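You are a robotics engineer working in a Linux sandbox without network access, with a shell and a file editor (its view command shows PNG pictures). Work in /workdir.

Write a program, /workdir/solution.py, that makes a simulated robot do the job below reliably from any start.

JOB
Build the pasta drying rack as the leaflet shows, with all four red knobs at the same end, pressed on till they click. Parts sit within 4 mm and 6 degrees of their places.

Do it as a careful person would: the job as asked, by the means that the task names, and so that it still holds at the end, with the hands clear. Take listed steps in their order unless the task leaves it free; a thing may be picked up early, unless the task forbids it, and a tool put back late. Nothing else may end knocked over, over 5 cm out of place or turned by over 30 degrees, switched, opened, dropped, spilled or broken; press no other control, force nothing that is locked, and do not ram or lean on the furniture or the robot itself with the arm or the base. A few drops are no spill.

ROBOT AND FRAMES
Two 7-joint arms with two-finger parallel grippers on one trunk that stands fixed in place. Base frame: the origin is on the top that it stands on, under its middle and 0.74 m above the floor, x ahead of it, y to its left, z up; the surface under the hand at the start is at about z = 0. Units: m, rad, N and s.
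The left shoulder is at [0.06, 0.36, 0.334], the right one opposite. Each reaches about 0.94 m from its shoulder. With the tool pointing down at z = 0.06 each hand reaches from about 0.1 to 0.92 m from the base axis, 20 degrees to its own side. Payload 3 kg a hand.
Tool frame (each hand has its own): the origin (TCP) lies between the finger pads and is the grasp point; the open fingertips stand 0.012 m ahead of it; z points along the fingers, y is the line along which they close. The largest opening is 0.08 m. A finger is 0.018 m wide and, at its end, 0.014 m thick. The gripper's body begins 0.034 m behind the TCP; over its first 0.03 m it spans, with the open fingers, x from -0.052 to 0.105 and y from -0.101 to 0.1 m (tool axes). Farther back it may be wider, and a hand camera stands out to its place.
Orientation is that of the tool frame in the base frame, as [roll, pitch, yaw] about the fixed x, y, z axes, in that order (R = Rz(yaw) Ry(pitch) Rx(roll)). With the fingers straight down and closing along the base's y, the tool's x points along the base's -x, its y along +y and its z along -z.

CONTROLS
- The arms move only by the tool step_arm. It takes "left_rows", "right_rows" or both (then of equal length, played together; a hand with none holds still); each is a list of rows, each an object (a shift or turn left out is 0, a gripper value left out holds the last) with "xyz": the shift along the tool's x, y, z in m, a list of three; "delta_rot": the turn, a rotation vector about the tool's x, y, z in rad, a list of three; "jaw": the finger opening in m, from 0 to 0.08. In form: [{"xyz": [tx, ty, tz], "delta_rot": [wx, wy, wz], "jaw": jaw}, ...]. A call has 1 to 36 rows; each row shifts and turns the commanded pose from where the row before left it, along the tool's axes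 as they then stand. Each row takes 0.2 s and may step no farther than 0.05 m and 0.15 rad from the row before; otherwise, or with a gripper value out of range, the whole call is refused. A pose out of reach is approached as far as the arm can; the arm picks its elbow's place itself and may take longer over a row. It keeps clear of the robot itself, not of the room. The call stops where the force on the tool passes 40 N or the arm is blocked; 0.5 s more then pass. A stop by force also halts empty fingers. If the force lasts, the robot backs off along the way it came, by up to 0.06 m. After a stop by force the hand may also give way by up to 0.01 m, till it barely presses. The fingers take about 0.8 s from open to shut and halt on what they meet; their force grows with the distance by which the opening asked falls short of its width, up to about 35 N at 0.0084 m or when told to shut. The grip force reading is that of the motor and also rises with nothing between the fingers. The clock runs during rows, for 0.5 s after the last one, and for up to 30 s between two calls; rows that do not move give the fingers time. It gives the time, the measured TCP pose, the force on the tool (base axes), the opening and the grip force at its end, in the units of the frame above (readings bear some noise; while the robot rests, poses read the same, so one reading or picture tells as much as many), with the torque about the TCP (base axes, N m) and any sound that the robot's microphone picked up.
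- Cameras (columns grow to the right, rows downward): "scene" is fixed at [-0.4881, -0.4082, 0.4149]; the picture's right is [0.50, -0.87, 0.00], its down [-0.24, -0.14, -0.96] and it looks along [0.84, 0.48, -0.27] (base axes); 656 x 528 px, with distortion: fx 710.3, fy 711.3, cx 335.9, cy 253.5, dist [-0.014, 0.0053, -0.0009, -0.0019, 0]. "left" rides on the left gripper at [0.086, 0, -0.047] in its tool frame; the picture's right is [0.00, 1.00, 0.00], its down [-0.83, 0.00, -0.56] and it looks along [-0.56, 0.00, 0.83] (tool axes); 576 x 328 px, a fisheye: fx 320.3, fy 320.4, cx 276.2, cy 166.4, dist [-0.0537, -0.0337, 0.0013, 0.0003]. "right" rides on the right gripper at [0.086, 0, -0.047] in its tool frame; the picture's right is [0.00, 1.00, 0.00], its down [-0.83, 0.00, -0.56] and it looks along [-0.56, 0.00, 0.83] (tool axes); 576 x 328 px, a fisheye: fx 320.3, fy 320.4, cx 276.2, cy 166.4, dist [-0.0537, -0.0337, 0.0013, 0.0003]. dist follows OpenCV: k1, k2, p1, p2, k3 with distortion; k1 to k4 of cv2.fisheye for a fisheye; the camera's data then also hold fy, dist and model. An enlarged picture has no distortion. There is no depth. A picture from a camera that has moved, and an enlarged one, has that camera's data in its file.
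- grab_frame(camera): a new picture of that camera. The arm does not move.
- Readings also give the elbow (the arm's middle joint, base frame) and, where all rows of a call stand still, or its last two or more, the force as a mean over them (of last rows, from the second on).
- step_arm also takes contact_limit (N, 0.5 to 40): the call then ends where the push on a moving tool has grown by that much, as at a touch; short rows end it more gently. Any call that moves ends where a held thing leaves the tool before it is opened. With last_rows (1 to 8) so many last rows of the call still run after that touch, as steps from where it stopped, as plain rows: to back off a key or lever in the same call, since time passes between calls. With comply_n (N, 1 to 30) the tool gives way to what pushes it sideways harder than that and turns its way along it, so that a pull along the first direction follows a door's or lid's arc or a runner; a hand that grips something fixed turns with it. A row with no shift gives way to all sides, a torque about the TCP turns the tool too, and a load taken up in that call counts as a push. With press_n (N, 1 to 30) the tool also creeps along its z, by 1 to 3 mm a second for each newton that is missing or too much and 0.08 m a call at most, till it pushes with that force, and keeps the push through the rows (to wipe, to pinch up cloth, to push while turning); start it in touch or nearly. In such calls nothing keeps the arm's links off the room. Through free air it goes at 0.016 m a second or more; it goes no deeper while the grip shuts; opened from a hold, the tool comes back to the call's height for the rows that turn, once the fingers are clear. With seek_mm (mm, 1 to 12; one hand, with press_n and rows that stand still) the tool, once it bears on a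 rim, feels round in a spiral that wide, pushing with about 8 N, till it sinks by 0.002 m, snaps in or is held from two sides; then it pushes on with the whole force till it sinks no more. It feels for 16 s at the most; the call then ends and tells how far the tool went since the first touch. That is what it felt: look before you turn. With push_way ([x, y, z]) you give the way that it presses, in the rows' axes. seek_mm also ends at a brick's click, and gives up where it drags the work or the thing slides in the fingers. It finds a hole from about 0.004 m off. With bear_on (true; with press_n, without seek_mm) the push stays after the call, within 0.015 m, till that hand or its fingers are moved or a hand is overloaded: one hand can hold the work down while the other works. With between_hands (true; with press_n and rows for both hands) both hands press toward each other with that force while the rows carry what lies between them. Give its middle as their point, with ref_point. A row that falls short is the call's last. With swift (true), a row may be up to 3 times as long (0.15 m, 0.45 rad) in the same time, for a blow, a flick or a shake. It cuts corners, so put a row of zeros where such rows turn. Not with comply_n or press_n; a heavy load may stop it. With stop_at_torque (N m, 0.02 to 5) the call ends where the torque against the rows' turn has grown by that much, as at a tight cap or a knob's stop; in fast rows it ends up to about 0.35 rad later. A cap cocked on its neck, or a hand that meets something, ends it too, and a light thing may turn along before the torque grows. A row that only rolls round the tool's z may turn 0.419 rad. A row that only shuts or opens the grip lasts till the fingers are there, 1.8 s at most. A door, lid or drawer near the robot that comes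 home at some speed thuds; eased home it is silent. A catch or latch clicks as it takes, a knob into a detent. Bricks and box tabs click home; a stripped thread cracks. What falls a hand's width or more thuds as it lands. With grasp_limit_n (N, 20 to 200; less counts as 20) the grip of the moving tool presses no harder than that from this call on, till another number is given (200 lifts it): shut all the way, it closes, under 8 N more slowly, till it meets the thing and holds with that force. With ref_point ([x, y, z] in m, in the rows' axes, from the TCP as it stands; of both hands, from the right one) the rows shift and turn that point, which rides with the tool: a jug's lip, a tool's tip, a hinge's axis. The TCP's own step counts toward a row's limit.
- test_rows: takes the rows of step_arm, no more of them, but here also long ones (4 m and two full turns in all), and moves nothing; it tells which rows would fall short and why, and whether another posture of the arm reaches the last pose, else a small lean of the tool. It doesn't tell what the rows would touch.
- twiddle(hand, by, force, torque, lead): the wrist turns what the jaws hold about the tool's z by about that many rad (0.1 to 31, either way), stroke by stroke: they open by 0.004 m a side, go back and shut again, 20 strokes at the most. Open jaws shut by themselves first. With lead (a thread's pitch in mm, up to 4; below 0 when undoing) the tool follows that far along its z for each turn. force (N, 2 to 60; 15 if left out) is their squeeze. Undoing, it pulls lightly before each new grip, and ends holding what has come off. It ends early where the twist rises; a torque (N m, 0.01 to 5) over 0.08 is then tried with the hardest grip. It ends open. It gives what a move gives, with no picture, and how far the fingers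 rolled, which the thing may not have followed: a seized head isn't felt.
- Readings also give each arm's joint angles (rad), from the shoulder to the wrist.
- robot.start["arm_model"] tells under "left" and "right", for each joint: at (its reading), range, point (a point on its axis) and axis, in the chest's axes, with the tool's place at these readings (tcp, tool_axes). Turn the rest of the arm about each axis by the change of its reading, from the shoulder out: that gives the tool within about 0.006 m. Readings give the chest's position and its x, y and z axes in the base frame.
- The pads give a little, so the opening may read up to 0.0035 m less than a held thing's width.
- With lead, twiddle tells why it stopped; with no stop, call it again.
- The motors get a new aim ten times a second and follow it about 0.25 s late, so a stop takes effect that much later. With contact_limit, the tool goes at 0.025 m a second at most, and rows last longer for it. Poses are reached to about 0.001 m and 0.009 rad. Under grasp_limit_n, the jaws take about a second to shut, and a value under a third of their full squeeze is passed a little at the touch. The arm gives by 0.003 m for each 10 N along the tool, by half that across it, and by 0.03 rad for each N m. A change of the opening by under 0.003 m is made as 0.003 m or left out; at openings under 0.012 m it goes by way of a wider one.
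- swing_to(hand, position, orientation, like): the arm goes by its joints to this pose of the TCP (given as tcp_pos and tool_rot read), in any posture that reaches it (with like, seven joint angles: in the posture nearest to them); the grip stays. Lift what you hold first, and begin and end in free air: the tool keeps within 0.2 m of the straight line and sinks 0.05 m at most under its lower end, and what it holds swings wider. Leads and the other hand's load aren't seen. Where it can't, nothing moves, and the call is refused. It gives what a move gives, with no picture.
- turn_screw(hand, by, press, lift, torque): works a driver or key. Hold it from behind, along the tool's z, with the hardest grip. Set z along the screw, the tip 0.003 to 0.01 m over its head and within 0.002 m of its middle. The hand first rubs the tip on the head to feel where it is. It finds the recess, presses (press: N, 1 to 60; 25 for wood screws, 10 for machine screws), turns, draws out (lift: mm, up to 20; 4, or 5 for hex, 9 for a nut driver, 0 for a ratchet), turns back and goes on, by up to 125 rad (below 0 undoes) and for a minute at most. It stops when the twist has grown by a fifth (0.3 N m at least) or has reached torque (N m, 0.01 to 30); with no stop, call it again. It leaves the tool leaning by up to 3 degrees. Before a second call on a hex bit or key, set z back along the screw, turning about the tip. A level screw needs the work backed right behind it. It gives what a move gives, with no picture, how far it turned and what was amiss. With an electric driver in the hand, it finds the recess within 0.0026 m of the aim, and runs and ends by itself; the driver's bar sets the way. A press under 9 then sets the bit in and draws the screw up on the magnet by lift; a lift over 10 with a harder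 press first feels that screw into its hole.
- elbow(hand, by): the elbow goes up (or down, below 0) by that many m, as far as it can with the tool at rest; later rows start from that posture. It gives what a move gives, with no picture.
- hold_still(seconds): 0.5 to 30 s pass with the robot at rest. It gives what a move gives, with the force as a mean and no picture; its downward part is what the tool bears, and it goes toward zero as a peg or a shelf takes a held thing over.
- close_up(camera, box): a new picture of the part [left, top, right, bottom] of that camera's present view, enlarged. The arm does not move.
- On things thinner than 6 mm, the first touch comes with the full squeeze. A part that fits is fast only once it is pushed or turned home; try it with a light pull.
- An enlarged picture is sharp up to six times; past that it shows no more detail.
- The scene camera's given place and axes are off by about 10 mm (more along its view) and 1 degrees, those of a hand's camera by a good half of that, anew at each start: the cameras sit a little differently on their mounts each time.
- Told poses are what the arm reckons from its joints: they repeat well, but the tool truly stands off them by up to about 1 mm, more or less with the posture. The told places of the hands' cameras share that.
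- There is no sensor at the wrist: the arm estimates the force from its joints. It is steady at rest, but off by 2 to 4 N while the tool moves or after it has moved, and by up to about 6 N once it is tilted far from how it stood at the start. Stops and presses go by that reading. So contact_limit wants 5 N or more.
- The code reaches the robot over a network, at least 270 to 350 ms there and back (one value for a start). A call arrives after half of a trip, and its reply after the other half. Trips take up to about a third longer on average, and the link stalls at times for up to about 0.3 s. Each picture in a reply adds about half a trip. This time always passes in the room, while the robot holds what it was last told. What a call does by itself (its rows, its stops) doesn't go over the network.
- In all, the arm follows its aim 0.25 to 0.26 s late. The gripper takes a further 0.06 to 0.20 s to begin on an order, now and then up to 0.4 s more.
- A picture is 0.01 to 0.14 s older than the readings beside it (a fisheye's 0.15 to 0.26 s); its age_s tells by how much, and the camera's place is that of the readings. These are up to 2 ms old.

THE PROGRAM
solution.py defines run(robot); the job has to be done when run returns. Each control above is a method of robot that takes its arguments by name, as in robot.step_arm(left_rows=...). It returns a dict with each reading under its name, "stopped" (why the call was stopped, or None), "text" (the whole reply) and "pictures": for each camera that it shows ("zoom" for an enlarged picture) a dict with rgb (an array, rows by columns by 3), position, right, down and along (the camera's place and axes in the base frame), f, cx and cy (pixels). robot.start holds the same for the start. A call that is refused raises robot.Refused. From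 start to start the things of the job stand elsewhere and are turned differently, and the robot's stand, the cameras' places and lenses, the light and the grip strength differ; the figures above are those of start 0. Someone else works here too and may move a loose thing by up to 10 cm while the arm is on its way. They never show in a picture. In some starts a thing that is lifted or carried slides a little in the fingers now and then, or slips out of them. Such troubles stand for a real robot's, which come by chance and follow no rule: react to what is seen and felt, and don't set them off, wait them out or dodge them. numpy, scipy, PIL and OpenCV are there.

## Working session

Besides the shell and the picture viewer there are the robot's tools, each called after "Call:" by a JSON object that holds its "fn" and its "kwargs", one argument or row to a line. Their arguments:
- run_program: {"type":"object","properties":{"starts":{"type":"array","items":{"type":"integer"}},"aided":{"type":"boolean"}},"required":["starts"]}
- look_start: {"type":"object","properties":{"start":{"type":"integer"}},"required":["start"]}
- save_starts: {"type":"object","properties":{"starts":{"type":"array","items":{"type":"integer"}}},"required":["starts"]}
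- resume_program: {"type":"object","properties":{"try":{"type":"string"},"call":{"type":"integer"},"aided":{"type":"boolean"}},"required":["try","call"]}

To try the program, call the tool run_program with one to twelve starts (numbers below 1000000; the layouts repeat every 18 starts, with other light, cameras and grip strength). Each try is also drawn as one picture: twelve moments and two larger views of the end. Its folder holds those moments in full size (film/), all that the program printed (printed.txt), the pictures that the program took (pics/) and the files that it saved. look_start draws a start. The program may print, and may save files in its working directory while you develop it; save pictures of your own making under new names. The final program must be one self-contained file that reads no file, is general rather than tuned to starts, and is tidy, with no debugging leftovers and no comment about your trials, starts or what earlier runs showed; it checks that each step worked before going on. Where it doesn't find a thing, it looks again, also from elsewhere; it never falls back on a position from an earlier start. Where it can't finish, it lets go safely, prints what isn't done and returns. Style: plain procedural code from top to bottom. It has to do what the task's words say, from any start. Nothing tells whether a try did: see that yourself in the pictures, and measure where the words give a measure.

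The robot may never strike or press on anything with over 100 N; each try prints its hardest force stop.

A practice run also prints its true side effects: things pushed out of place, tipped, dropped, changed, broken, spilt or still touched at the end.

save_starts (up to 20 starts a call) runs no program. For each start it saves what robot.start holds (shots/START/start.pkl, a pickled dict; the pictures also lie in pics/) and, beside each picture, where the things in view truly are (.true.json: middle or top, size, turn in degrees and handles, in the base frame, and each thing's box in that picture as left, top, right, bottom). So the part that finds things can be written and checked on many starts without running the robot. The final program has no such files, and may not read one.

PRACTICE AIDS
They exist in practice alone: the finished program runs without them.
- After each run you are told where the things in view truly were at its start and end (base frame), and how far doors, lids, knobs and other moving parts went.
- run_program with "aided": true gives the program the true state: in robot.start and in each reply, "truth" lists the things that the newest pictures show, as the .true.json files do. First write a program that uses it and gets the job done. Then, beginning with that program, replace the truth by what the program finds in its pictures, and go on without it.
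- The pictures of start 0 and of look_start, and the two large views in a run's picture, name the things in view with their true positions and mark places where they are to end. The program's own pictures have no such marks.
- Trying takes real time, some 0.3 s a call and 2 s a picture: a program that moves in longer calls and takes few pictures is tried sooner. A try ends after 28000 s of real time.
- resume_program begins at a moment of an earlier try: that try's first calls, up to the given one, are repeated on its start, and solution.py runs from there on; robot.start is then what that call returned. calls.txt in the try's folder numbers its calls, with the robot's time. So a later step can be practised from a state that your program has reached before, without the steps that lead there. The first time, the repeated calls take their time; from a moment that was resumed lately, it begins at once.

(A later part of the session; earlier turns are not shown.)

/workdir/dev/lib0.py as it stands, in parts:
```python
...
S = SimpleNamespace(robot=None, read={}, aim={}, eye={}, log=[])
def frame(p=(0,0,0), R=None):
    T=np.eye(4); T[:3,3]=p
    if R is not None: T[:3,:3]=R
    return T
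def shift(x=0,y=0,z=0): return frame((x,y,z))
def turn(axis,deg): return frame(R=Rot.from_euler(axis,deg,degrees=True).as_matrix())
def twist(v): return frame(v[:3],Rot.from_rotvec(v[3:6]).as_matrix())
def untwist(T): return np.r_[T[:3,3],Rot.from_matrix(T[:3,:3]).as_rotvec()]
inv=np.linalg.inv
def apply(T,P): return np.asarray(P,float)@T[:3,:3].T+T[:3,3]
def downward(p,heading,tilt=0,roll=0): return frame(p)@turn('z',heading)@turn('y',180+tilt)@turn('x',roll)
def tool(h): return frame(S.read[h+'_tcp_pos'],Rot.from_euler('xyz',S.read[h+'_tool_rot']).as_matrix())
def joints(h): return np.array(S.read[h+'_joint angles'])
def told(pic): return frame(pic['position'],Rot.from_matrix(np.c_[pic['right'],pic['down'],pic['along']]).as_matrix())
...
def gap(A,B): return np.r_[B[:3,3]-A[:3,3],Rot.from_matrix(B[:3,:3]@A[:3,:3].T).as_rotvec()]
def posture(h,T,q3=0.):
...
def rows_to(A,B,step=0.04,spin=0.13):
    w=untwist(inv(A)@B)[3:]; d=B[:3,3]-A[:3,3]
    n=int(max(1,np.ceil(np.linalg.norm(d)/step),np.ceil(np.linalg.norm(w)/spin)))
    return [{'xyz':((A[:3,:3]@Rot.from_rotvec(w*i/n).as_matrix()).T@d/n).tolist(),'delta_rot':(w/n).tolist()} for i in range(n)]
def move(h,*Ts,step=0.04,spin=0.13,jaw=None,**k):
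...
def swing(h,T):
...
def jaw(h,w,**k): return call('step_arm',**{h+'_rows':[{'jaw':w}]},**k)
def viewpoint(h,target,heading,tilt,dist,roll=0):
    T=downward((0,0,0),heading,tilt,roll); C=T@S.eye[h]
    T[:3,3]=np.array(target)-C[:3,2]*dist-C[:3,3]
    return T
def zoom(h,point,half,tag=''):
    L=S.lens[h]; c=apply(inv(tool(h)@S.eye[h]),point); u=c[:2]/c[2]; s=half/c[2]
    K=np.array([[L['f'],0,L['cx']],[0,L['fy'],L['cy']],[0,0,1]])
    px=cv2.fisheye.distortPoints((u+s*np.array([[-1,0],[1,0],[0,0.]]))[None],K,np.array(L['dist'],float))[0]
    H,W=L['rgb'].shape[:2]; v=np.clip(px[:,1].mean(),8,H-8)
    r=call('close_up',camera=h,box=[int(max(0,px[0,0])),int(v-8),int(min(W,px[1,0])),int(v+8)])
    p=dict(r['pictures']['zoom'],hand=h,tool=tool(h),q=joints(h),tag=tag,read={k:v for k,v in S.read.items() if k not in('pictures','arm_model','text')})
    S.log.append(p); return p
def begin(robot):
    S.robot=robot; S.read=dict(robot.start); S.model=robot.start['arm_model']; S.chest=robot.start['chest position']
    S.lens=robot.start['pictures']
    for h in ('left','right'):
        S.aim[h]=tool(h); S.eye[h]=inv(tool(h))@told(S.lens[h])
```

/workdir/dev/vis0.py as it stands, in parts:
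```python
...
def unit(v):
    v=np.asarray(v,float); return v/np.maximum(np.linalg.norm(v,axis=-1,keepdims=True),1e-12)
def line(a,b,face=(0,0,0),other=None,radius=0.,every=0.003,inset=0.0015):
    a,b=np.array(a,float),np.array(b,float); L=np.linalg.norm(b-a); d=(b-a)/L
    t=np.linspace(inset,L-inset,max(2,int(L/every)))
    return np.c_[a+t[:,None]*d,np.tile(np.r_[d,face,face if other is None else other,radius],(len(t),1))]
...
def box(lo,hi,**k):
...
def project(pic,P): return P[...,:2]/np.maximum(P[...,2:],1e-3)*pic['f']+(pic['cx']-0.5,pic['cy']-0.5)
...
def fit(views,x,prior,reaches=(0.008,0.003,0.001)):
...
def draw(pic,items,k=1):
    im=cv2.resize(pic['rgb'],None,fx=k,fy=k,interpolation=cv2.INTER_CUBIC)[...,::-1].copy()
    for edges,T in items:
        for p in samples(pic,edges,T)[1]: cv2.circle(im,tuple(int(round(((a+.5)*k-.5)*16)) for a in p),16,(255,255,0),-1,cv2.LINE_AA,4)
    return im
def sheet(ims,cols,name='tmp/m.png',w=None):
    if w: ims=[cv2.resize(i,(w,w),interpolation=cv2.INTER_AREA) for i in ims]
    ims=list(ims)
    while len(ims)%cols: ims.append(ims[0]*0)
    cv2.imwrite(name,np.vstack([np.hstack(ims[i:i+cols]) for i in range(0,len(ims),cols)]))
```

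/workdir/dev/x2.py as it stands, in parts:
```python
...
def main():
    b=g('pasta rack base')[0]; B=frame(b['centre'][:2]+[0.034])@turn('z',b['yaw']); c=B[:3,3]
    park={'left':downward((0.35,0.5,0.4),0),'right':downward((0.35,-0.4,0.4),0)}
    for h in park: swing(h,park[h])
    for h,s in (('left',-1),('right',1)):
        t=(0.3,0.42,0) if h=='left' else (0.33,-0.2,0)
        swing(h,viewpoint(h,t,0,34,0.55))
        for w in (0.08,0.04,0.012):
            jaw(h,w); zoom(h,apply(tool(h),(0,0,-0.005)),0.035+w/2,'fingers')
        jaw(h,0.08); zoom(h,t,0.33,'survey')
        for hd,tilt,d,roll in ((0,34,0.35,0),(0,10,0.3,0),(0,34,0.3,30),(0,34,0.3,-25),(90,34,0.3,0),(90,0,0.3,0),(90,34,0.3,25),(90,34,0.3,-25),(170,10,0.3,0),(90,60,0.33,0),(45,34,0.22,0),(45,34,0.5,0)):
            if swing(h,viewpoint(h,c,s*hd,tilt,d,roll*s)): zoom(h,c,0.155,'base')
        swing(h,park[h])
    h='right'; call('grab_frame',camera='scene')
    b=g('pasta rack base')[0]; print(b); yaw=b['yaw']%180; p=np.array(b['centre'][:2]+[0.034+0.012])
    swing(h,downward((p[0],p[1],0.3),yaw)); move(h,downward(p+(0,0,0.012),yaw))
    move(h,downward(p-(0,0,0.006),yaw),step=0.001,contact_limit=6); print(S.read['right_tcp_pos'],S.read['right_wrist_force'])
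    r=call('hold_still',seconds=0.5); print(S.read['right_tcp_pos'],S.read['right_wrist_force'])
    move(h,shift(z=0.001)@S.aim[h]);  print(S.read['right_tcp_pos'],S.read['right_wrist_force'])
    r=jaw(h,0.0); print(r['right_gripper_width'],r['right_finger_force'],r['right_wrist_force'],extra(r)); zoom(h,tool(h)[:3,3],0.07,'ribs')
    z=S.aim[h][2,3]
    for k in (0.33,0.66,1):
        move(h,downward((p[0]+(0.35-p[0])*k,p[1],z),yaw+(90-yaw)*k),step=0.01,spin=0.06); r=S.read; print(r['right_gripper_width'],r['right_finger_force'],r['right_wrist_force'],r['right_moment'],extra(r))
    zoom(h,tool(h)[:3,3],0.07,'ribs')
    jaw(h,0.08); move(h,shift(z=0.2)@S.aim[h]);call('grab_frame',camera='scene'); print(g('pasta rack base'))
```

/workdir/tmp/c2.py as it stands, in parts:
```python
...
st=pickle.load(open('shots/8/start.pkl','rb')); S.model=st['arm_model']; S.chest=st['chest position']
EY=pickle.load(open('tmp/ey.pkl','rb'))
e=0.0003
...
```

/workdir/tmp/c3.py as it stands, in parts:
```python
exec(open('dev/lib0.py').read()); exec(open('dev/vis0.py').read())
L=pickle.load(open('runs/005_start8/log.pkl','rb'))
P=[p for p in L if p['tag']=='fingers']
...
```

```bash
cd /workdir; for d in $(ls -d runs/* | tail -3); do echo $d; cut -c1-300 $d/printed.txt | sed 's/ *$//'; done
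```

```text
runs/006_start16
swing refused left 2.5542607533172336e-16 it found no way there; nothing moved
swing refused right 1.885980248813575e-16 it found no way there; nothing moved
{'name': 'pasta rack base', 'centre': [0.228, -0.006, 0.019], 'size': [0.25, 0.12, 0.037], 'yaw': -1.0, 'tilt': 0, 'foot_top_z': [0.0, 0.037]}
MOVE short right [ 0.      0.     -0.0042  0.0016  0.002   0.0015] ["stopped in row 16 (right hand): the force on the tool changed by as much as was asked; the commanded pose now lies on the row's line, as far along as the tool got"]
[0.228, -0.006, 0.0442] [0.7, -2.5, 0.0]
[0.2281, -0.0057, 0.0441] [0.8, -2.1, 0.0]
[0.2279, -0.0061, 0.045] [0.7, -1.9, -0.6]
0.0639 31.9 [0.7, -1.8, -0.5] []
0.0639 32.2 [-1.0, -2.4, 0.8] [-0.23, 0.19, 0.07] []
0.0639 32.0 [1.2, -1.8, -0.1] [0.09, -0.07, 0.06] []
0.0639 32.2 [0.2, -2.3, -1.2] [0.03, -0.03, 0.1] []
[{'name': 'pasta rack base', 'centre': [0.351, -0.005, 0.019], 'size': [0.25, 0.12, 0.037], 'yaw': -89.0, 'tilt': 0, 'foot_top_z': [0.0, 0.037]}]

runs/006_start4
swing left [ 0.47 -0.1  -0.57 -0.01 -0.53  0.11  0.39] 32.3 []
swing refused right 1.902666017122433e-16 it found no way there; nothing moved
swing refused right 0.053389228756001564 it found no way there; nothing moved
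{'name': 'pasta rack base', 'centre': [0.256, 0.103, 0.019], 'size': [0.25, 0.12, 0.037], 'yaw': 174.0, 'tilt': 0, 'foot_top_z': [0.0, 0.037]}
MOVE short right [ 0.0003  0.     -0.0038  0.0016 -0.0002  0.0013] ["stopped in row 17 (right hand): the force on the tool changed by as much as was asked; the commanded pose now lies on the row's line, as far along as the tool got"]
[0.2557, 0.103, 0.0438] [0.2, -0.6, 2.1]
[0.2557, 0.1031, 0.0438] [0.7, -1.0, 1.9]
[0.2556, 0.1033, 0.0448] [0.2, -2.0, 1.2]
0.0637 40.4 [-1.6, -3.0, 1.1] []
0.0637 40.4 [-4.3, 0.4, 1.0] [-0.34, 0.0, 0.24] []
0.0637 40.0 [-2.5, -1.0, -1.2] [-0.5, -0.44, -0.06] []
0.0637 40.4 [-1.7, -0.3, -2.9] [-0.21, -0.41, 0.02] []
[{'name': 'pasta rack base', 'centre': [0.35, 0.103, 0.019], 'size': [0.25, 0.12, 0.037], 'yaw': 90.0, 'tilt': 0, 'foot_top_z': [0.0, 0.037]}]

runs/006_start6
swing left [ 0.65 -0.23 -0.78 -0.   -0.75  0.25  0.57] 31.7 []
swing refused right 1.1856072777172434e-16 it found no way there; nothing moved
swing refused right 0.05171105599560773 it found no way there; nothing moved
{'name': 'pasta rack base', 'centre': [0.243, 0.104, 0.019], 'size': [0.25, 0.12, 0.037], 'yaw': 42.0, 'tilt': 0, 'foot_top_z': [0.0, 0.037]}
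MOVE short right [-0.0001 -0.0002 -0.0044  0.0004  0.0004  0.0014] ["stopped in row 18 (right hand): the force on the tool changed by as much as was asked; the commanded pose now lies on the row's line, as far along as the tool got"]
[0.2431, 0.1042, 0.0444] [-1.9, -1.7, 2.6]
[0.2431, 0.1042, 0.0445] [-1.6, -1.6, 2.2]
[0.243, 0.1043, 0.0453] [-2.4, -2.0, 2.3]
0.0638 42.0 [-3.1, -3.3, 4.5] []
0.0638 42.1 [-3.8, -5.5, 1.4] [0.1, -0.68, -0.48] []
0.0638 41.6 [-2.7, -0.2, 3.2] [-0.01, -0.3, -0.09] []
0.0638 41.9 [-2.9, -1.2, 3.2] [0.15, -0.39, -0.02] []
[{'name': 'pasta rack base', 'centre': [0.35, 0.103, 0.019], 'size': [0.25, 0.12, 0.037], 'yaw': 90.0, 'tilt': 0, 'foot_top_z': [0.0, 0.037]}]
```

```bash
cd /workdir; cat > tmp/c4.py <<'E'
exec(open('dev/lib0.py').read()); exec(open('dev/vis0.py').read())
np.set_printoptions(precision=2,suppress=True,linewidth=160)
e=0.0002
BASE=np.vstack([box((-.125+e,-.06+e,-.033+e),(.125-e,.06-e,-e),every=0.005)])
low=BASE[:,2]<-0.032
SL=np.vstack([line((x,-.02,-e),(x,.02,-e)) for x in (-.0968,-.0832,.0832,.0968)])
OUT=[]
for run,b in (('006_start6',(0.243, 0.104,42)),('006_start4',(0.256, 0.103,174)),('006_start16',(0.228, -0.006,-1))):
  L=pickle.load(open(f'runs/{run}/log.pkl','rb'))
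  B=shift(b[0],b[1],0.033)@turn('z',b[2])
  for h in ('left','right'):
    P=[p for p in L if p['hand']==h and p['tag']=='base']
    E0=inv(P[0]['tool'])@told(P[0]); E0=E0@twist(np.mean([untwist(inv(E0)@inv(p['tool'])@told(p)) for p in P],axis=0))
    M=[]
    for p in P:
        T0=inv(told(p))@B
        x,q,sd=max((fit([(p,BASE,lambda x:shift(*x)@T0)],[a,c,0],[.01]*3,(0.012,0.005,0.002)) for a in (-.006,.006) for c in (-.006,.006)),key=lambda r:r[1]); T0=shift(*x)@T0
        x,q,sd=fit([(p,BASE,lambda x:T0@twist(x))],np.zeros(6),[.01]*3+[.02]*3,(0.004,0.002,0.001)); M.append(T0@twist(x))
    def res(x): return np.array([gap(B@twist(x[6:]),told(p)@twist(x[:6])@m)*[1,1,1,.05,.05,.1] for p,m in zip(P,M)])*1e3
    s=least_squares(lambda x:res(x).ravel(),np.zeros(12),loss='soft_l1')
    V=[]
    for p in P:
        f=lambda x,C=told(p):inv(C@twist(x[:6]))@B@twist(x[6:12])
        V+=[(p,np.vstack([BASE[~low],SL]),f),(p,BASE[low],lambda x,f=f:f(x)@shift(z=x[12]))]
    x,q,sd=fit(V,np.r_[s.x,0],[.01]*13,(0.004,0.003,0.002,0.002)); print(run,h,untwist(E0)*1e3,'\n',s.x*1e3,'\n',x*1e3,q,sd)
    print('   base world',gap(B,B@twist(x[6:12]))*1e3)
    D=[]
    for p,_,pl in V[::2]:
        T=pl(x); y,q,sd=fit([(p,BASE,lambda y:shift(*y[:3])@twist([0,0,0,0,0,y[3]])@T)],np.zeros(4),[.01]*4,(0.002,0.001)); D.append(y*1e3)
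    print('   resid',np.std(D,axis=0))
    OUT.append(dict(run=run,h=h,E0=E0,eye=E0@twist(x[:6]),d=x[:6],F=[p for p in L if p['hand']==h and p['tag']=='fingers']))
pickle.dump(OUT,open('tmp/cal.pkl','wb'))
E
python3 tmp/c4.py
```

```text
006_start6 left [  86.58   -1.66  -46.78 -469.07 -465.71 1519.18] 
 [  5.14   7.25  -3.72  -0.28 -12.54  16.14   0.2    0.21  -0.95  -1.89   1.67  -5.08] 
 [  4.84   7.34  -3.28  -0.01 -11.03  10.08   0.25   0.07  -1.25   3.52  -2.88   0.6    0.52] 0.9808984789529537 0.47737364775819086
   base world [ 0.14  0.21 -1.25  4.55  0.21  0.6 ]
   resid [0.2  0.15 0.61 0.68]
006_start6 right [  86.55    1.47  -47.34 -468.61 -469.18 1519.63] 
 [ -5.87  -1.12  -9.35  -0.43   2.88 -17.06   0.2    0.1   -1.03   2.65  -0.83   7.92] 
 [ -5.63  -0.93  -9.48   0.33   1.33 -13.4    0.14  -0.12  -0.88  -1.32  -2.78   4.66   0.57] 0.9582975064488392 0.5054498397121142
   base world [ 0.18  0.   -0.88  0.88 -2.95  4.66]
   resid [0.28 0.33 0.61 0.6 ]
006_start4 left [  86.31   -1.65  -46.88 -468.22 -466.39 1519.23] 
 [-2.43 -4.16  1.06  3.33 -2.81 -3.21 -0.01  0.3  -0.71 -0.6   0.38 -6.34] 
 [-1.7  -3.8   1.09  4.39 -4.55 -5.11 -0.14  0.15 -0.76 -1.71  1.04 -4.11 -1.09] 0.9554794520547946 0.49857757102741695
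   base world [ 0.12 -0.17 -0.76  1.59 -1.21 -4.11]
   resid [0.23 0.2  0.38 0.67]
006_start4 right [  86.53    1.39  -47.38 -468.61 -468.13 1519.79] 
 [-0.73 -6.84  2.11  3.32 -1.31  4.07 -0.73  0.52 -1.1  -0.68 -2.   -6.67] 
 [ -0.54  -7.11   2.43   3.01  -1.68   8.44  -0.52   0.6   -1.61  -0.99  -0.24 -11.11   1.33] 0.990510619069137 0.45002191836380706
   base world [  0.46  -0.65  -1.61   1.01   0.13 -11.11]
   resid [0.16 0.21 0.41 0.55]
006_start16 left [  86.35   -1.62  -46.85 -466.87 -467.73 1518.91] 
 [ 3.85  6.08 -4.09 -3.37  2.05 -7.02 -1.26  0.65 -1.45  0.43  1.13  6.97] 
 [ 3.55  5.6  -3.64 -4.47  2.8  -5.48 -1.26  0.75 -2.11 -2.11  0.99  5.48 -7.08] 0.9516474112109542 0.47978546720688675
   base world [-1.25  0.78 -2.11 -2.1   1.02  5.48]
   resid [0.23 0.23 0.42 0.76]
006_start16 right [  86.5     1.32  -47.28 -468.07 -466.63 1518.99] 
 [-3.2  -5.08  3.77 -9.29 11.12  5.32 -0.79 -0.17 -0.65  2.42  0.66  9.06] 
 [-3.29 -5.31  4.06 -9.87 11.17 -1.03 -0.65 -0.23 -1.22  1.42  0.15 15.6   0.49] 0.9829734219269103 0.4773815787053815
   base world [-0.66 -0.22 -1.22  1.42  0.12 15.6 ]
   resid [0.16 0.29 0.42 1.05]
```

```bash
cd /workdir; cat > tmp/c5.py <<'E'
exec(open('dev/lib0.py').read()); exec(open('dev/vis0.py').read())
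np.set_printoptions(precision=2,suppress=True,linewidth=160)
L=pickle.load(open('runs/005_start8/log.pkl','rb')); EY=pickle.load(open('tmp/ey.pkl','rb'))
E0={'left':twist(np.array([86.4,-1.64,-46.85,-468.1,-467.5,1519.4])/1e3),'right':twist(np.array([86.55,1.37,-47.33,-468.1,-467.5,1519.4])/1e3)}
P=[p for p in L if p['tag']=='fingers']
obs={3:dict(A=((150,125),(299,125)),B=((131,258),(303,258)),D=((158,346),(287,347)),E=((106,127),(343,126)),F=((79,258),(352,259)),G=((62,259),(369,259)),H=(None,(514,450)),M=((59,461),(349,458)),K=(None,(401,458))),
1:dict(A=((93,195),(407,192)),B=((63,273),(424,273)),D=((92,324),(405,325)),E=((68,195),(433,192)),F=((30,273),(457,272)),G=((20,273),(467,272)),M=(None,(478,392)),K=(None,(512,391))),
7:dict(A=((202,245),(373,244)),B=((184,425),(387,425)),D=((212,508),(361,508)),E=((153,245),(424,244)),F=((123,426),(448,425)),G=((104,427),(467,427))),
5:dict(A=((107,263),(472,262)),B=((71,370),(502,370)),D=((103,420),(471,420)),E=((78,264),(501,262)),F=((33,370),(539,370)),G=((21,371),(551,371)))}
LM={}
for k in 'ABDEFGHMK':
    def res(X):
        r=[(X[0]-0.01)*(1e4 if k=='H' else 1)]
        for i,o in obs.items():
            p=P[i]; w=p['read'][p['hand']+'_gripper_width']; T=inv(E0[p['hand']]@twist(EY[p['hand']]))
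            for s,u in zip((-1,1),o.get(k,())):
                if u: r+=list(project(p,apply(T,(X[0],s*(X[1]+w/2),X[2])))-u)
        return r
    s=least_squares(res,[0.01,0.01,0]); LM[k]=s.x; print(k,s.x*1e3,np.std(s.fun))
C=pickle.load(open('tmp/cal.pkl','rb'))
Y=lambda p,y:np.array([p[0],y,p[2]])
segs=np.array([(LM['A'],LM['B']),(LM['E'],LM['F']),(LM['G'],LM['H']),(Y(LM['A'],0.001),Y(LM['A'],0.009)),(Y(LM['D'],0.001),Y(LM['D'],0.007)),(LM['M'],LM['K'])])
def seg(a,b):
    d=b-a; u=unit(np.cross(d,[1,0,0])); return frame(a,np.c_[d/0.02,u,unit(np.cross(d,u))])
n=len(C)
V=[]
for i,c in enumerate(C):
    for p in c['F']:
        w=p['read'][c['h']+'_gripper_width']
        for s in (-1,1):
            for j in range(len(segs)):
                l=np.linalg.norm(segs[j,0]-segs[j,1])
                V.append((p,line((0,0,0),(.02,0,0),every=0.02*0.0008/l,inset=0.02*0.0012/l),i,j,np.diag([1,s,1,1])@shift(y=w/2)))
eyes=[E0[c['h']]@twist(c['d']) for c in C]; base=list(eyes)
for it in range(25):
    R=(0.0012,0.0005) if it<2 else (0.0003,)
    for j in range(len(segs)):
        x,q,sd=fit([(p,e,lambda x,T=inv(eyes[i])@M:T@seg(x[:3],x[3:])) for p,e,i,jj,M in V if jj==j],segs[j].ravel(),[0.002]*6,R); segs[j]=x.reshape(2,3)
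        if it==24: print(j,x*1e3,q,sd)
    for i in range(n):
        x,q,sd=fit([(p,e,lambda x,T=M@seg(*segs[j]):inv(eyes[i]@twist(x))@T) for p,e,ii,j,M in V if ii==i],np.zeros(6),[0.01]*6,R); eyes[i]=eyes[i]@twist(x)
        if it==24: print(i,untwist(eyes[i]@inv(base[i]))*1e3,untwist(inv(base[i])@eyes[i])*1e3,q,sd)
    G=twist(np.mean([untwist(b@inv(e)) for b,e in zip(base,eyes)],axis=0)*[1,0,1,0,1,0])
    eyes=[G@e for e in eyes]; segs=apply(G,segs)
print(repr(segs.reshape(-1,6)*1e3)); pickle.dump((segs,eyes),open('tmp/fing.pkl','wb'))
sheet([draw(p,[(e,inv(eyes[i])@M@seg(*segs[j])) for pp,e,i,j,M in V if pp is p]) for p in C[0]['F']+C[3]['F']],3)
E
time python3 tmp/c5.py
```

```text
A [13.86  7.84  6.9 ] 2.2157920403605407
B [14.    7.73 -7.86] 2.837547916100229
D [-1.11  6.48 -8.28] 2.5409641310327475
E [13.22 12.55  7.26] 2.2571638646624503
F [14.67 12.26 -8.19] 2.4463847758219477
G [14.8  13.7  -8.33] 2.6237941729371133
H [ 10.    25.03 -21.04] 5.359248925640619e-14
M [ 11.37  11.4  -22.28] 2.098682361029943
K [ 13.9   15.29 -22.99] 0.47961705010801126
0 [ 8.96  9.47  7.18  9.23  9.39 -7.59] 0.9490740740740741 0.29286388750148257
1 [ 9.11 14.26  7.51  9.33 14.3  -7.98] 0.9122807017543859 0.39426119518872216
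2 [  9.42  16.23  -6.84  10.56  24.52 -21.03] 0.9884892086330935 0.26899515459857226
3 [ 7.76  2.24 10.89  8.43 10.08 10.5 ] 0.9845679012345679 0.41938949165876444
4 [-6.5   1.38 -6.18 -6.81  7.38 -6.2 ] 0.9801587301587301 0.2595568193024381
5 [ 10.87  10.79 -22.84  10.65  15.15 -22.58] 0.7714285714285715 0.3288106322134947
0 [ 0.17 -0.34  0.02 -2.32  5.75  1.14] [-0.37  0.38 -0.3   5.78  1.22  2.18] 0.9556025369978859 0.3016306752454078
1 [ 0.17 -0.07  0.22 -0.87 -0.33  6.02] [ 0.44 -0.31  0.09 -0.3  -2.67  5.47] 0.9560669456066946 0.23369152098194731
2 [-0.19 -0.36  0.36 -0.65 -4.5   0.14] [-0.38 -0.43  0.63 -4.5   0.44  0.5 ] 0.9359823399558499 0.36759890712000454
3 [ 0.39  0.19  0.22  2.32 -2.55  1.45] [ 0.42 -0.67  0.1  -2.57 -2.71 -0.1 ] 0.9385964912280702 0.38344027928055346
4 [-0.24  0.23 -0.65  1.58  7.11  1.01] [ 0.4   1.22 -0.67  7.12 -1.83 -0.04] 0.9365750528541226 0.36488020853301667
5 [-0.3  -0.07 -0.17 -2.98 -5.55  7.95] [ 0.51 -0.13  0.31 -5.64 -2.09  8.16] 0.9438202247191011 0.35412901078344455
array([[  8.96,   9.47,   7.18,   9.23,   9.39,  -7.59],
       [  9.11,  14.26,   7.51,   9.33,  14.3 ,  -7.98],
       [  9.42,  16.23,  -6.84,  10.56,  24.52, -21.03],
       [  7.76,   2.24,  10.9 ,   8.43,  10.08,  10.5 ],
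       [ -6.5 ,   1.38,  -6.18,  -6.81,   7.38,  -6.2 ],
       [ 10.87,  10.79, -22.84,  10.65,  15.15, -22.58]])
real	0m17.856s
user	0m17.862s
sys	0m0.132s
```

View /workdir/tmp/m.png

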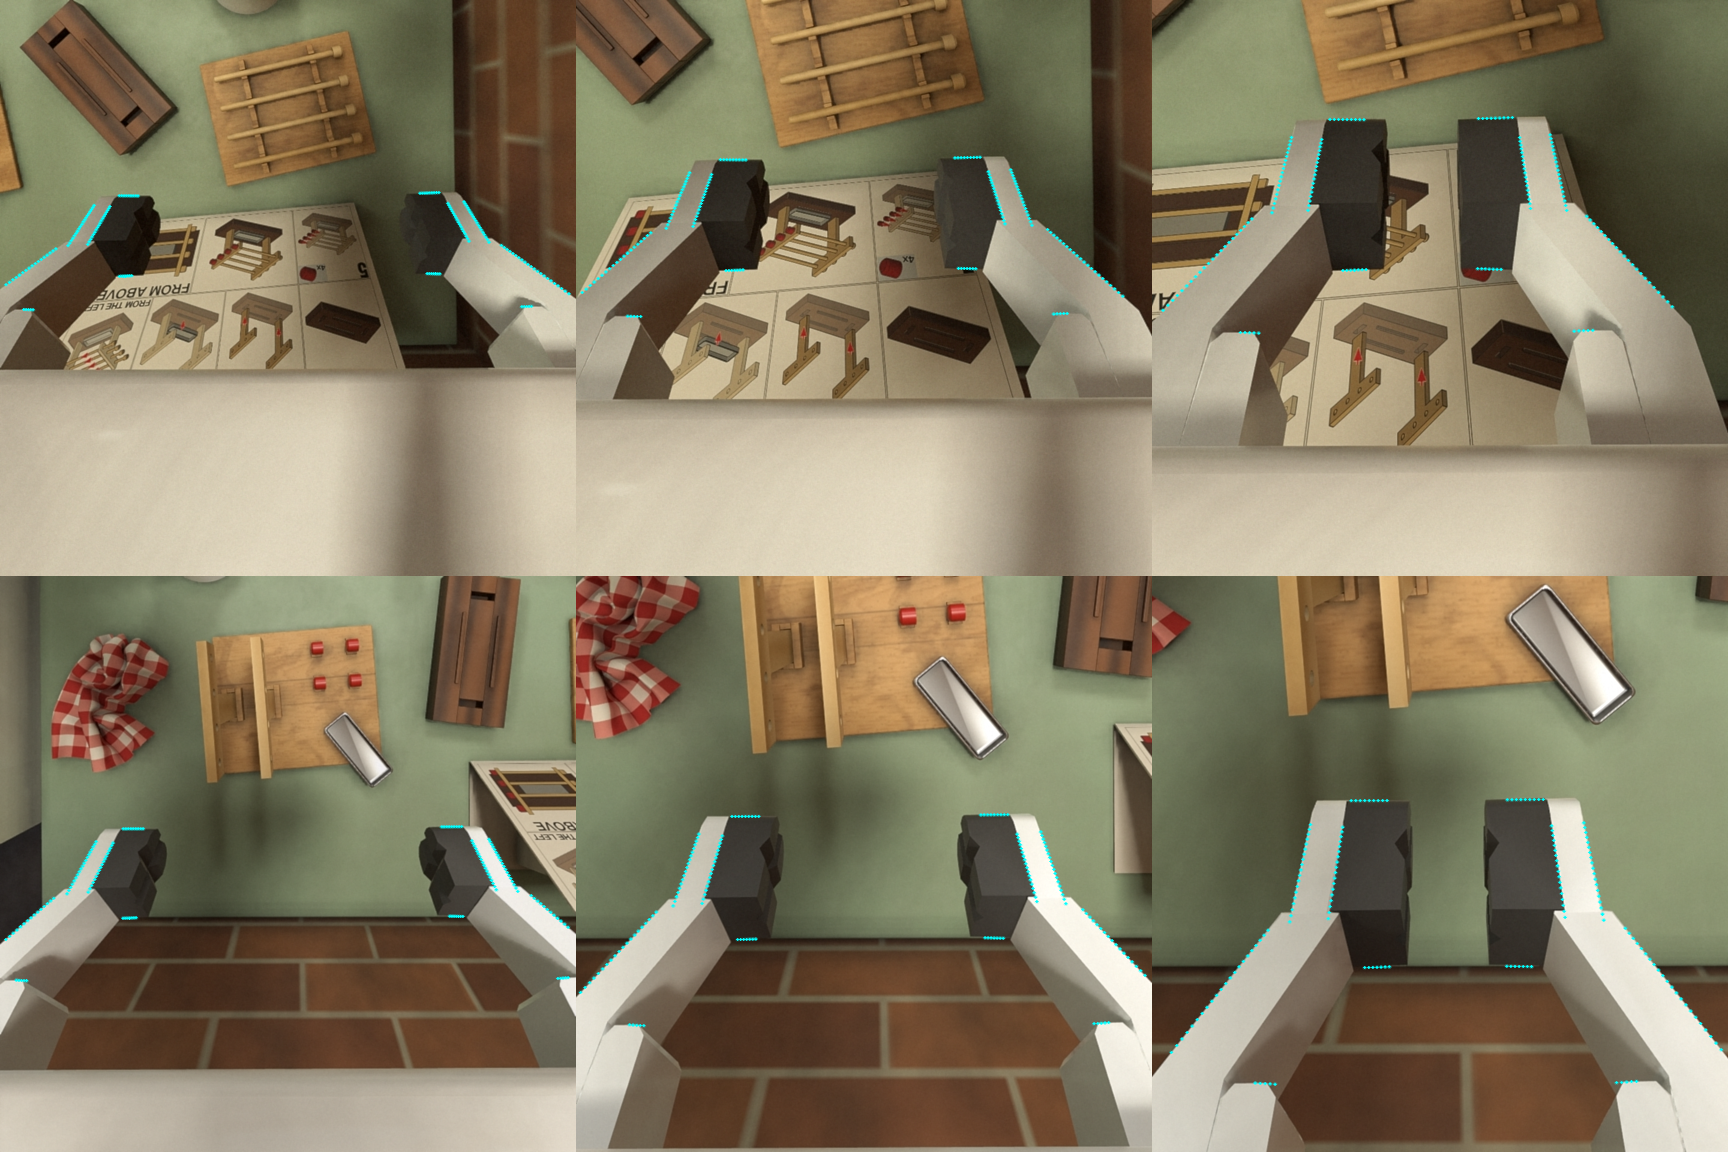

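```bash
cd /workdir; cat > tmp/ik1.py <<'E'
exec(open('dev/lib0.py').read())
np.set_printoptions(precision=2,suppress=True,linewidth=160)
st=pickle.load(open('shots/8/start.pkl','rb')); S.model=st['arm_model']; S.chest=st['chest position']
def show(h,p,hd,opts):
    print(h,p,hd)
    for tilt,roll in opts:
        o=[]
        for q3 in (0,-0.8,0.8):
            q,e=posture(h,downward(p,hd)@turn('x',roll)@turn('y',tilt),q3); lo,hi=np.array(S.model[h]['range']).T
            o.append((np.minimum(q-lo,hi-q).min()-e*10,q))
        m,q=max(o,key=lambda a:a[0])
        print('   tilt',tilt,'roll',roll,'m0 %.2f best %.2f'%(o[0][0],m),q)
show('left',(0.25,0.40,0.028),90,[(0,0),(0,12),(0,-12),(30,0),(30,12),(45,0),(45,12)])
show('left',(0.25,0.45,0.028),90,[(0,0),(0,12),(30,0),(30,12)])
show('right',(0.217,-0.28,0.024),90,[(0,0),(0,12),(20,0),(20,12)])
show('right',(0.183,-0.13,0.024),90,[(0,0),(0,12),(20,0),(20,12)])
show('right',(0.27,-0.28,0.17),180,[(0,0)]);show('right',(0.30,-0.43,0.17),180,[(0,0)]);show('right',(0.30,-0.36,0.22),0,[(0,0)])
for y in (0.3,0.4,0.5): show('left',(0.294,y,0.165),90,[(0,0),(30,0)])
E
python3 tmp/ik1.py
cat > dev/x3.py <<'E'
def run(robot):
    begin(robot)
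    try: main()
    finally: pickle.dump(S.log,open('log.pkl','wb')); print(' '*3000)
def g(n): return [t for t in S.robot.start['truth'] if t['name']==n]
def test(h,T,tag):
    if not swing(h,shift(z=0.3-T[2,3])@T): return
    r=S.robot.test_rows(**{h+'_rows':rows_to(S.aim[h],T,0.02)}); print(tag,np.round(joints(h),2),r['text'])
def main():
    b=g('pasta rack base')[0]; B=frame(b['centre'][:2]+[0.034])@turn('z',b['yaw']); c=B[:3,3]
    park={'left':downward((0.35,0.5,0.4),0),'right':downward((0.35,-0.4,0.4),0)}
    for h in park: swing(h,park[h])
    for h,s in (('left',-1),('right',1)):
        t=(0.3,0.42,0) if h=='left' else (0.33,-0.2,0)
        swing(h,viewpoint(h,t,0,34,0.55))
        for w in (0.08,0.04,0.012):
            jaw(h,w); zoom(h,apply(tool(h),(0,0,-0.005)),0.035+w/2,'fingers')
        jaw(h,0.08); zoom(h,t,0.33,'survey')
        for hd,tilt,d,roll in ((0,34,0.35,0),(90,34,0.3,0),(90,34,0.5,0),(170,10,0.3,0)):
            if swing(h,viewpoint(h,c,s*hd,tilt,d,roll*s)): zoom(h,c,0.155,'base')
        if h=='left':
            rod=np.array(g('drying rod')[2]['centre'])
            for dy in (-0.1,0.1):
                swing(h,viewpoint(h,rod+(0,dy,0),0,34,0.22)); zoom(h,rod+(0,dy,0),0.03,'rod')
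            p=np.array(g('drying rod')[0]['centre'])+(0,0.105,0)
            for hd,tilt,roll in ((90,0,0),(90,0,12),(90,30,0),(90,30,12),(90,45,0),(90,45,12),(-90,0,-12)): test(h,downward(p,hd)@turn('x',roll)@turn('y',tilt),('rod',hd,tilt,roll))
            for y in (0.25,0.35):
              for tilt in (0,30): test(h,downward((0.294,y,0.165),90,tilt),('ins',y,tilt))
        else:
            p=np.array(g('rod knob')[1]['centre'])+(-0.02,-0.01,0.003)
            for hd,tilt,roll in ((90,0,0),(90,0,12),(90,20,0),(90,20,12),(90,0,20),(-90,0,-12)): test(h,downward(p,hd)@turn('x',roll)@turn('y',tilt),('knob',hd,tilt,roll))
            for hd in (0,180):
              for p in ((0.27,-0.28,0.17),(0.30,-0.36,0.17),(0.3,-0.43,0.17)): test(h,downward(p,hd),('up',hd,p))
        swing(h,park[h])
    u=g('rack upright')[0]; h='right'; p=np.array(u['centre'][:2]+[0.168]); hd=u['yaw']-90
    swing(h,downward(p+(0,0,0.12),hd)); move(h,downward(p,hd),jaw=0.04); r=jaw(h,0); print(r['right_gripper_width'])
    move(h,downward(p+(0,0,0.08),hd),step=0.01); move(h,downward((0.42,-0.15,0.3),180),step=0.02)
    for hd,tilt,d in ((-90,-56,0.35),(-110,-45,0.35),(-125,-25,0.35)):
        swing('left',viewpoint('left',(0.42,-0.15,0.27),hd,tilt,d))
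        zoom('left',(0.42,-0.15,0.225),0.105,'up'); zoom('left',(0.42,-0.15,0.15),0.05,'foot'); zoom('left',(0.42,-0.15,0.29),0.05,'holes')
    for d in [0.0003]*4+[0.002,0.002,0.01,-0.01,0.05,-0.05]:
        move('left',shift(y=d)@S.aim['left']); q=zoom('left',(0.42,-0.15,0.225),0.105,'small'); print(d,np.round(gap(S.aim['left'],q['tool'])*1e3,1),np.round(gap(q['tool'],told(q)@inv(S.eye['left']))*1e3,1))
E
cat dev/lib0.py dev/x3.py > solution.py
```

```text
left (0.25, 0.4, 0.028) 90
   tilt 0 roll 0 m0 -2.20 best 0.21 [-0.05  0.28  0.09  2.83  2.56 -0.04 -0.95]
   tilt 0 roll 12 m0 -7.87 best -5.64 [ 2.86 -0.1   2.25  3.04  2.86  0.26  2.08]
   tilt 0 roll -12 m0 -0.78 best -0.06 [ 1.22  0.32 -0.93  3.04  1.25  0.34  0.59]
   tilt 30 roll 0 m0 0.02 best 0.02 [-0.32  0.14 -0.02  3.02  1.25  0.52 -0.02]
   tilt 30 roll 12 m0 0.00 best 0.00 [-0.39  0.14 -0.    3.03  1.57  0.56 -0.45]
   tilt 45 roll 0 m0 0.11 best 0.14 [ 0.37  0.38 -0.84  2.9   1.23  1.04 -0.16]
   tilt 45 roll 12 m0 0.08 best 0.08 [-0.6   0.24 -0.02  2.95  1.2   0.79 -0.35]
left (0.25, 0.45, 0.028) 90
   tilt 0 roll 0 m0 -1.63 best 0.25 [-0.37  0.3   0.16  2.79  2.52 -0.08 -1.17]
   tilt 0 roll 12 m0 -1.70 best -0.91 [ 1.58 -0.7  -2.13  3.04  0.65 -0.58  0.31]
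   tilt 30 roll 0 m0 0.07 best 0.10 [ 0.36  0.26 -0.84  2.94  1.18  0.71 -0.09]
   tilt 30 roll 12 m0 0.06 best 0.06 [-0.59  0.16 -0.01  2.98  1.3   0.56 -0.39]
right (0.217, -0.28, 0.024) 90
   tilt 0 roll 0 m0 -4.41 best 0.17 [ 0.21  0.28  0.01  2.87 -2.62  0.01  1.26]
   tilt 0 roll 12 m0 -3.12 best 0.00 [ 0.67  0.19 -0.21  2.96 -2.86  0.2   1.76]
   tilt 20 roll 0 m0 -0.23 best -0.23 [ 0.36  0.13  0.02  3.04 -1.34  0.34  0.16]
   tilt 20 roll 12 m0 -0.18 best -0.08 [ 1.38  0.21 -0.84  3.04 -1.7   0.25  0.73]
right (0.183, -0.13, 0.024) 90
   tilt 0 roll 0 m0 -0.29 best 0.19 [ 0.61  0.4   0.74  2.85  1.54 -0.26 -1.8 ]
   tilt 0 roll 12 m0 0.20 best 0.30 [ 1.63  0.34 -0.62  2.74 -2.27 -0.02  1.75]
   tilt 20 roll 0 m0 0.15 best 0.21 [ 0.07  0.36  0.85  2.83 -0.95  0.59  0.29]
   tilt 20 roll 12 m0 0.17 best 0.21 [ 0.19  0.34  0.83  2.83 -1.17  0.66  0.62]
right (0.27, -0.28, 0.17) 180
   tilt 0 roll 0 m0 -1.96 best -1.00 [ 1.   -1.27 -1.11  3.04 -1.12  1.26 -2.11]
right (0.3, -0.43, 0.17) 180
   tilt 0 roll 0 m0 -1.17 best -0.50 [ 0.39 -0.99 -1.02  3.04 -1.    1.01 -2.79]
right (0.3, -0.36, 0.22) 0
   tilt 0 roll 0 m0 -0.85 best -0.13 [-0.81 -1.39  1.01  3.04  1.    1.44 -0.74]
left (0.294, 0.3, 0.165) 90
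   tilt 0 roll 0 m0 -1.47 best -0.71 [-0.41 -1.04  1.04  3.04  1.04  1.04  1.18]
   tilt 30 roll 0 m0 -1.13 best -0.59 [-0.78 -0.94  0.92  3.04  1.29  1.35  0.66]
left (0.294, 0.4, 0.165) 90
   tilt 0 roll 0 m0 -1.61 best -0.80 [-0.82 -1.08  1.06  3.04  1.06  1.08  0.75]
   tilt 30 roll 0 m0 -0.22 best 0.03 [-1.23 -0.74  0.9   3.01  1.04  1.31  0.36]
left (0.294, 0.5, 0.165) 90
   tilt 0 roll 0 m0 -0.61 best -0.10 [ 0.14 -0.77 -0.95  3.04 -0.88  0.82  1.61]
   tilt 30 roll 0 m0 0.16 best 0.19 [-1.53 -0.43  0.83  2.84  0.74  1.16  0.27]
```

Call:
{"fn": "run_program", "kwargs": {
  "starts": [13],
  "aided": true
}}

```text
start 13: the program ran to its end; ended at 148 s after 120 calls; force stops 0; side effects: pasta upright1 is still touched; picture: runs/007_start13/film.png
truly, at the start (base frame, m): pasta rack base middle [0.241, -0.017, 0.019], turned 144.0 degrees; flour tray middle [0.408, -0.242, 0.018], turned -24.0 degrees; rack upright middle [0.33, -0.349, 0.094], turned -85.0 degrees; rack upright middle [0.335, -0.414, 0.094], turned -85.0 degrees; drying rod middle [0.253, 0.299, 0.027], turned 178.0 degrees; drying rod middle [0.304, 0.297, 0.027], turned 178.0 degrees; drying rod middle [0.354, 0.295, 0.027], turned 178.0 degrees; drying rod middle [0.404, 0.293, 0.027], turned -2.0 degrees; rod knob middle [0.233, -0.212, 0.021], turned 5.0 degrees; rod knob middle [0.238, -0.272, 0.021], turned 5.0 degrees; rod knob middle [0.292, -0.207, 0.021], turned 5.0 degrees; rod knob middle [0.298, -0.266, 0.021], turned 5.0 degrees; pasta rack leaflet middle [0.574, 0.194, 0.133], turned -89.0 degrees; upright board middle [0.326, -0.304, 0.015], turned -85.0 degrees; rod board middle [0.329, 0.296, 0.014], turned -92.0 degrees
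truly, at the end (base frame, m): pasta rack base middle [0.241, -0.017, 0.019], turned 144.0 degrees; flour tray middle [0.408, -0.242, 0.018], turned -24.0 degrees; rack upright middle [0.42, -0.151, 0.226], turned -90.0 degrees; rack upright middle [0.335, -0.414, 0.094], turned -85.0 degrees; drying rod middle [0.253, 0.299, 0.027], turned 178.0 degrees; drying rod middle [0.304, 0.297, 0.027], turned 178.0 degrees; drying rod middle [0.354, 0.295, 0.027], turned 178.0 degrees; drying rod middle [0.404, 0.293, 0.027], turned -2.0 degrees; rod knob middle [0.233, -0.212, 0.021], turned 5.0 degrees; rod knob middle [0.238, -0.272, 0.021], turned 5.0 degrees; rod knob middle [0.292, -0.207, 0.021], turned 5.0 degrees; rod knob middle [0.298, -0.266, 0.021], turned 5.0 degrees; upright board middle [0.326, -0.304, 0.015], turned -85.0 degrees; pasta rack leaflet middle [0.574, 0.194, 0.133], turned -89.0 degrees
```

```bash
cd /workdir; for d in $(ls -d runs/* | tail -1); do echo $d; cut -c1-420 $d/printed.txt | sed 's/ *$//'; done
```

```text
runs/007_start13
swing left [-0.53 -0.13  0.48 -0.    0.48  0.14 -0.47] 35.7 []
('rod', 90, 0, 0) [-0.75 -1.43  0.48  3.03  0.48  1.52  0.87] left hand would fall short: row 1, 2, 3, 4, 5, 6, 7, 8, 9, 10, 11, 12, 13, 14 (row 1: the arm would meet the robot's body; short by 0.017 m and 0.0 rad; no clear posture reaches the last pose from here; it does with the tool turned by [-0.262, 0.0, 0.0] rad about the base axes)
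swing refused left 0.10551241038679675 it found no way there; nothing moved
('rod', 90, 30, 0) [-0.74 -1.03  0.08  2.96  0.46  1.58  0.78] left hand would fall short: row 8, 10 (row 8: joint 2, 4 at its end (1 is at the shoulder); short by 0.011 m and 0.0 rad; another posture of the arm reaches the last pose)
('rod', 90, 30, 12) [-0.93 -1.2   0.17  3.03  0.62  1.62  0.55] left hand would fall short: row 3, 4, 5, 6, 7, 8, 9, 10, 11, 12, 13, 14 (row 3: the arm would meet the robot's body; short by 0.007 m and 0.0 rad; another posture of the arm reaches the last pose)
('rod', 90, 45, 0) [-0.84 -0.84  0.04  2.9   0.54  1.69  0.64] every row is in reach
('rod', 90, 45, 12) [-0.95 -0.93  0.07  2.97  0.63  1.7   0.44] every row is in reach
swing refused left 0.10553228651969698 it found no way there; nothing moved
('ins', 0.25, 0) [ 0.17 -1.    0.27  2.94  0.24  1.2   1.8 ] every row is in reach
('ins', 0.25, 30) [-0.02 -1.08  0.13  3.03  0.67  1.25  1.37] left hand would fall short: row 3, 4, 5, 6, 7 (row 3: the arm would meet the robot's body; short by 0.012 m and 0.0 rad; another posture of the arm reaches the last pose)
('ins', 0.35, 0) [ 0.02 -1.1   0.02  2.99  0.02  1.25  1.59] left hand would fall short: row 3, 4, 5, 6, 7 (row 3: the arm would meet the robot's body; short by 0.004 m and 0.0 rad; another posture of the arm reaches the last pose)
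('ins', 0.35, 30) [-0.44 -0.99  0.08  2.96  0.55  1.42  1.01] every row is in reach
swing right [ 0.8  -0.27 -0.63 -0.   -0.64  0.31  0.74] 80.6 []
('knob', 90, 0, 0) [ 1.26 -1.71 -0.63  3.04 -0.64  1.79 -0.37] right hand would fall short: row 1, 2, 3, 4, 5, 6, 7, 8, 9, 10, 11, 12, 13, 14 (row 1: joint 2, 4 at its end (1 is at the shoulder); short by 0.017 m and 0.0 rad; no clear posture reaches the last pose from here; it does with the tool turned by [-0.367, 0.367, 0.0] rad about the base axes)
swing refused right 0.10582260467489388 it found no way there; nothing moved
('knob', 90, 20, 0) [ 0.84 -1.18 -0.08  3.   -0.31  1.59 -0.71] right hand would fall short: row 3, 4, 5, 6, 7, 8, 9, 10, 11, 12, 13, 14 (row 3: the arm would meet the robot's body; short by 0.018 m and 0.0 rad; no clear posture reaches the last pose from here; it does with the tool turned by [-0.262, 0.0, 0.0] rad about the base axes)
swing right [ 0.31 -0.07 -0.24 -0.   -0.17  0.18  0.23] 85.4 []
('knob', 90, 20, 12) [ 1.38 -1.42 -0.39  3.03 -0.66  1.82 -0.23] right hand would fall short: row 1, 2, 3, 4, 5, 6, 7, 8, 9, 10, 11, 12, 13, 14 (row 1: the arm would meet the robot's body; short by 0.014 m and 0.0 rad; no clear posture reaches the last pose from here; it does with the tool turned by [-0.175, 0.175, -0.105] rad about the base axes)
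swing refused right 0.09194778398013968 it found no way there; nothing moved
swing refused right 0.09579013487308263 it found no way there; nothing moved
('up', 0, (0.27, -0.28, 0.17)) [ 0.36 -1.15  0.    3.01  0.01  1.28  0.35] right hand would fall short: row 4, 5, 6, 7 (row 4: joint 2, 4 at its end (1 is at the shoulder); short by 0.011 m and 0.0 rad; another posture of the arm reaches the last pose)
('up', 0, (0.3, -0.36, 0.17)) [ 0.   -1.07 -0.01  2.98 -0.    1.23 -0.  ] right hand would fall short: row 5, 6, 7 (row 5: the arm would meet the robot's body; short by 0.016 m and 0.0 rad; no clear posture reaches the last pose from here; it does with the tool turned by [-0.192, 0.192, 0.0] rad about the base axes)
('up', 0, (0.3, -0.43, 0.17)) [-0.27 -1.02 -0.01  2.96 -0.01  1.2  -0.28] right hand would fall short: row 7 (row 7: joint 2, 4 at its end (1 is at the shoulder); short by 0.007 m and 0.0 rad; no clear posture reaches the last pose from here; it does with the tool turned by [-0.262, 0.0, 0.0] rad about the base axes)
('up', 180, (0.27, -0.28, 0.17)) [ 0.35 -1.15  0.02  3.01  0.02  1.28 -2.79] right hand would fall short: row 4, 5, 6, 7 (row 4: joint 2, 4, 7 at its end (1 is at the shoulder); short by 0.014 m and 0.0 rad; another posture of the arm reaches the last pose)
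('up', 180, (0.3, -0.36, 0.17)) [ 0.04 -1.07 -0.04  2.98 -0.04  1.23 -3.11] right hand would fall short: row 5, 6, 7 (row 5: the arm would meet the robot's body; short by 0.016 m and 0.0 rad; no clear posture reaches the last pose from here; it does with the tool turned by [0.192, -0.192, 0.0] rad about the base axes)
('up', 180, (0.3, -0.43, 0.17)) [-0.14 -1.03 -0.14  2.96 -0.13  1.2  -3.31] right hand would fall short: row 5, 6, 7 (row 5: the arm would meet the robot's body; short by 0.003 m and 0.0 rad; no clear posture reaches the last pose from here; it does with the tool turned by [0.262, 0.0, 0.0] rad about the base axes)
0.012
0.0003 [-0.1 -0.1 -0.3 -0.5  2.1  1.4] [-0.1  0.1 -0.2  1.8  0.3 -0.5]
0.0003 [-0.1 -0.4 -0.3 -0.5  2.1  1.4] [-0.1  0.1 -0.2  1.8  0.2 -0.5]
0.0003 [-0.1  0.3 -0.2 -0.5  2.1  1.4] [-0.  -0.  -0.2  2.2  0.7 -0.6]
0.0003 [-0.1 -0.1 -0.2 -0.5  2.1  1.4] [-0.  -0.  -0.2  2.2  0.8 -0.6]
0.002 [ 0.3 -0.1 -0.3 -0.5  2.1  1.4] [-0.1 -0.  -0.1  2.1  0.4 -0.3]
0.002 [-0.4  0.1 -0.3 -1.7  0.5  2.3] [-0.1 -0.  -0.2  3.   2.  -1.4]
0.01 [-0.4  0.5  0.4 -1.7  0.5  2.3] [ 0.1 -0.1 -0.2  2.7  1.8 -1.6]
-0.01 [-0.5 -0.3  0.2 -0.5  2.1  1.4] [-0.1  0.4  0.   1.9  0.5 -0.3]
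0.05 [-0.1  0.4  0.  -3.3  1.7  2.3] [-0.3 -0.1  0.1  4.4  1.  -1.7]
-0.05 [-0.2 -0.4  0.2  2.1  2.5  2.6] [ 0.2  0.3 -0.3 -0.4  0.2 -1.8]
```

```bash
cd /workdir; cat > tmp/c6.py <<'E'
exec(open('dev/lib0.py').read()); exec(open('dev/vis0.py').read())
L=pickle.load(open('runs/007_start13/log.pkl','rb'))
P=[p for p in L if p['tag'] in ('rod','survey')]+[p for p in L if p['tag'] in ('up','foot','holes')][:5]
for p in P: print(p['tag'],p['f'])
sheet([p['rgb'][...,::-1] for p in P],3)
E
python3 tmp/c6.py
```

```text
survey 479.5
rod 2131.0
rod 2106.6
survey 479.6
up 955.7
foot 1998.8
holes 2008.2
up 978.2
foot 2113.5
```

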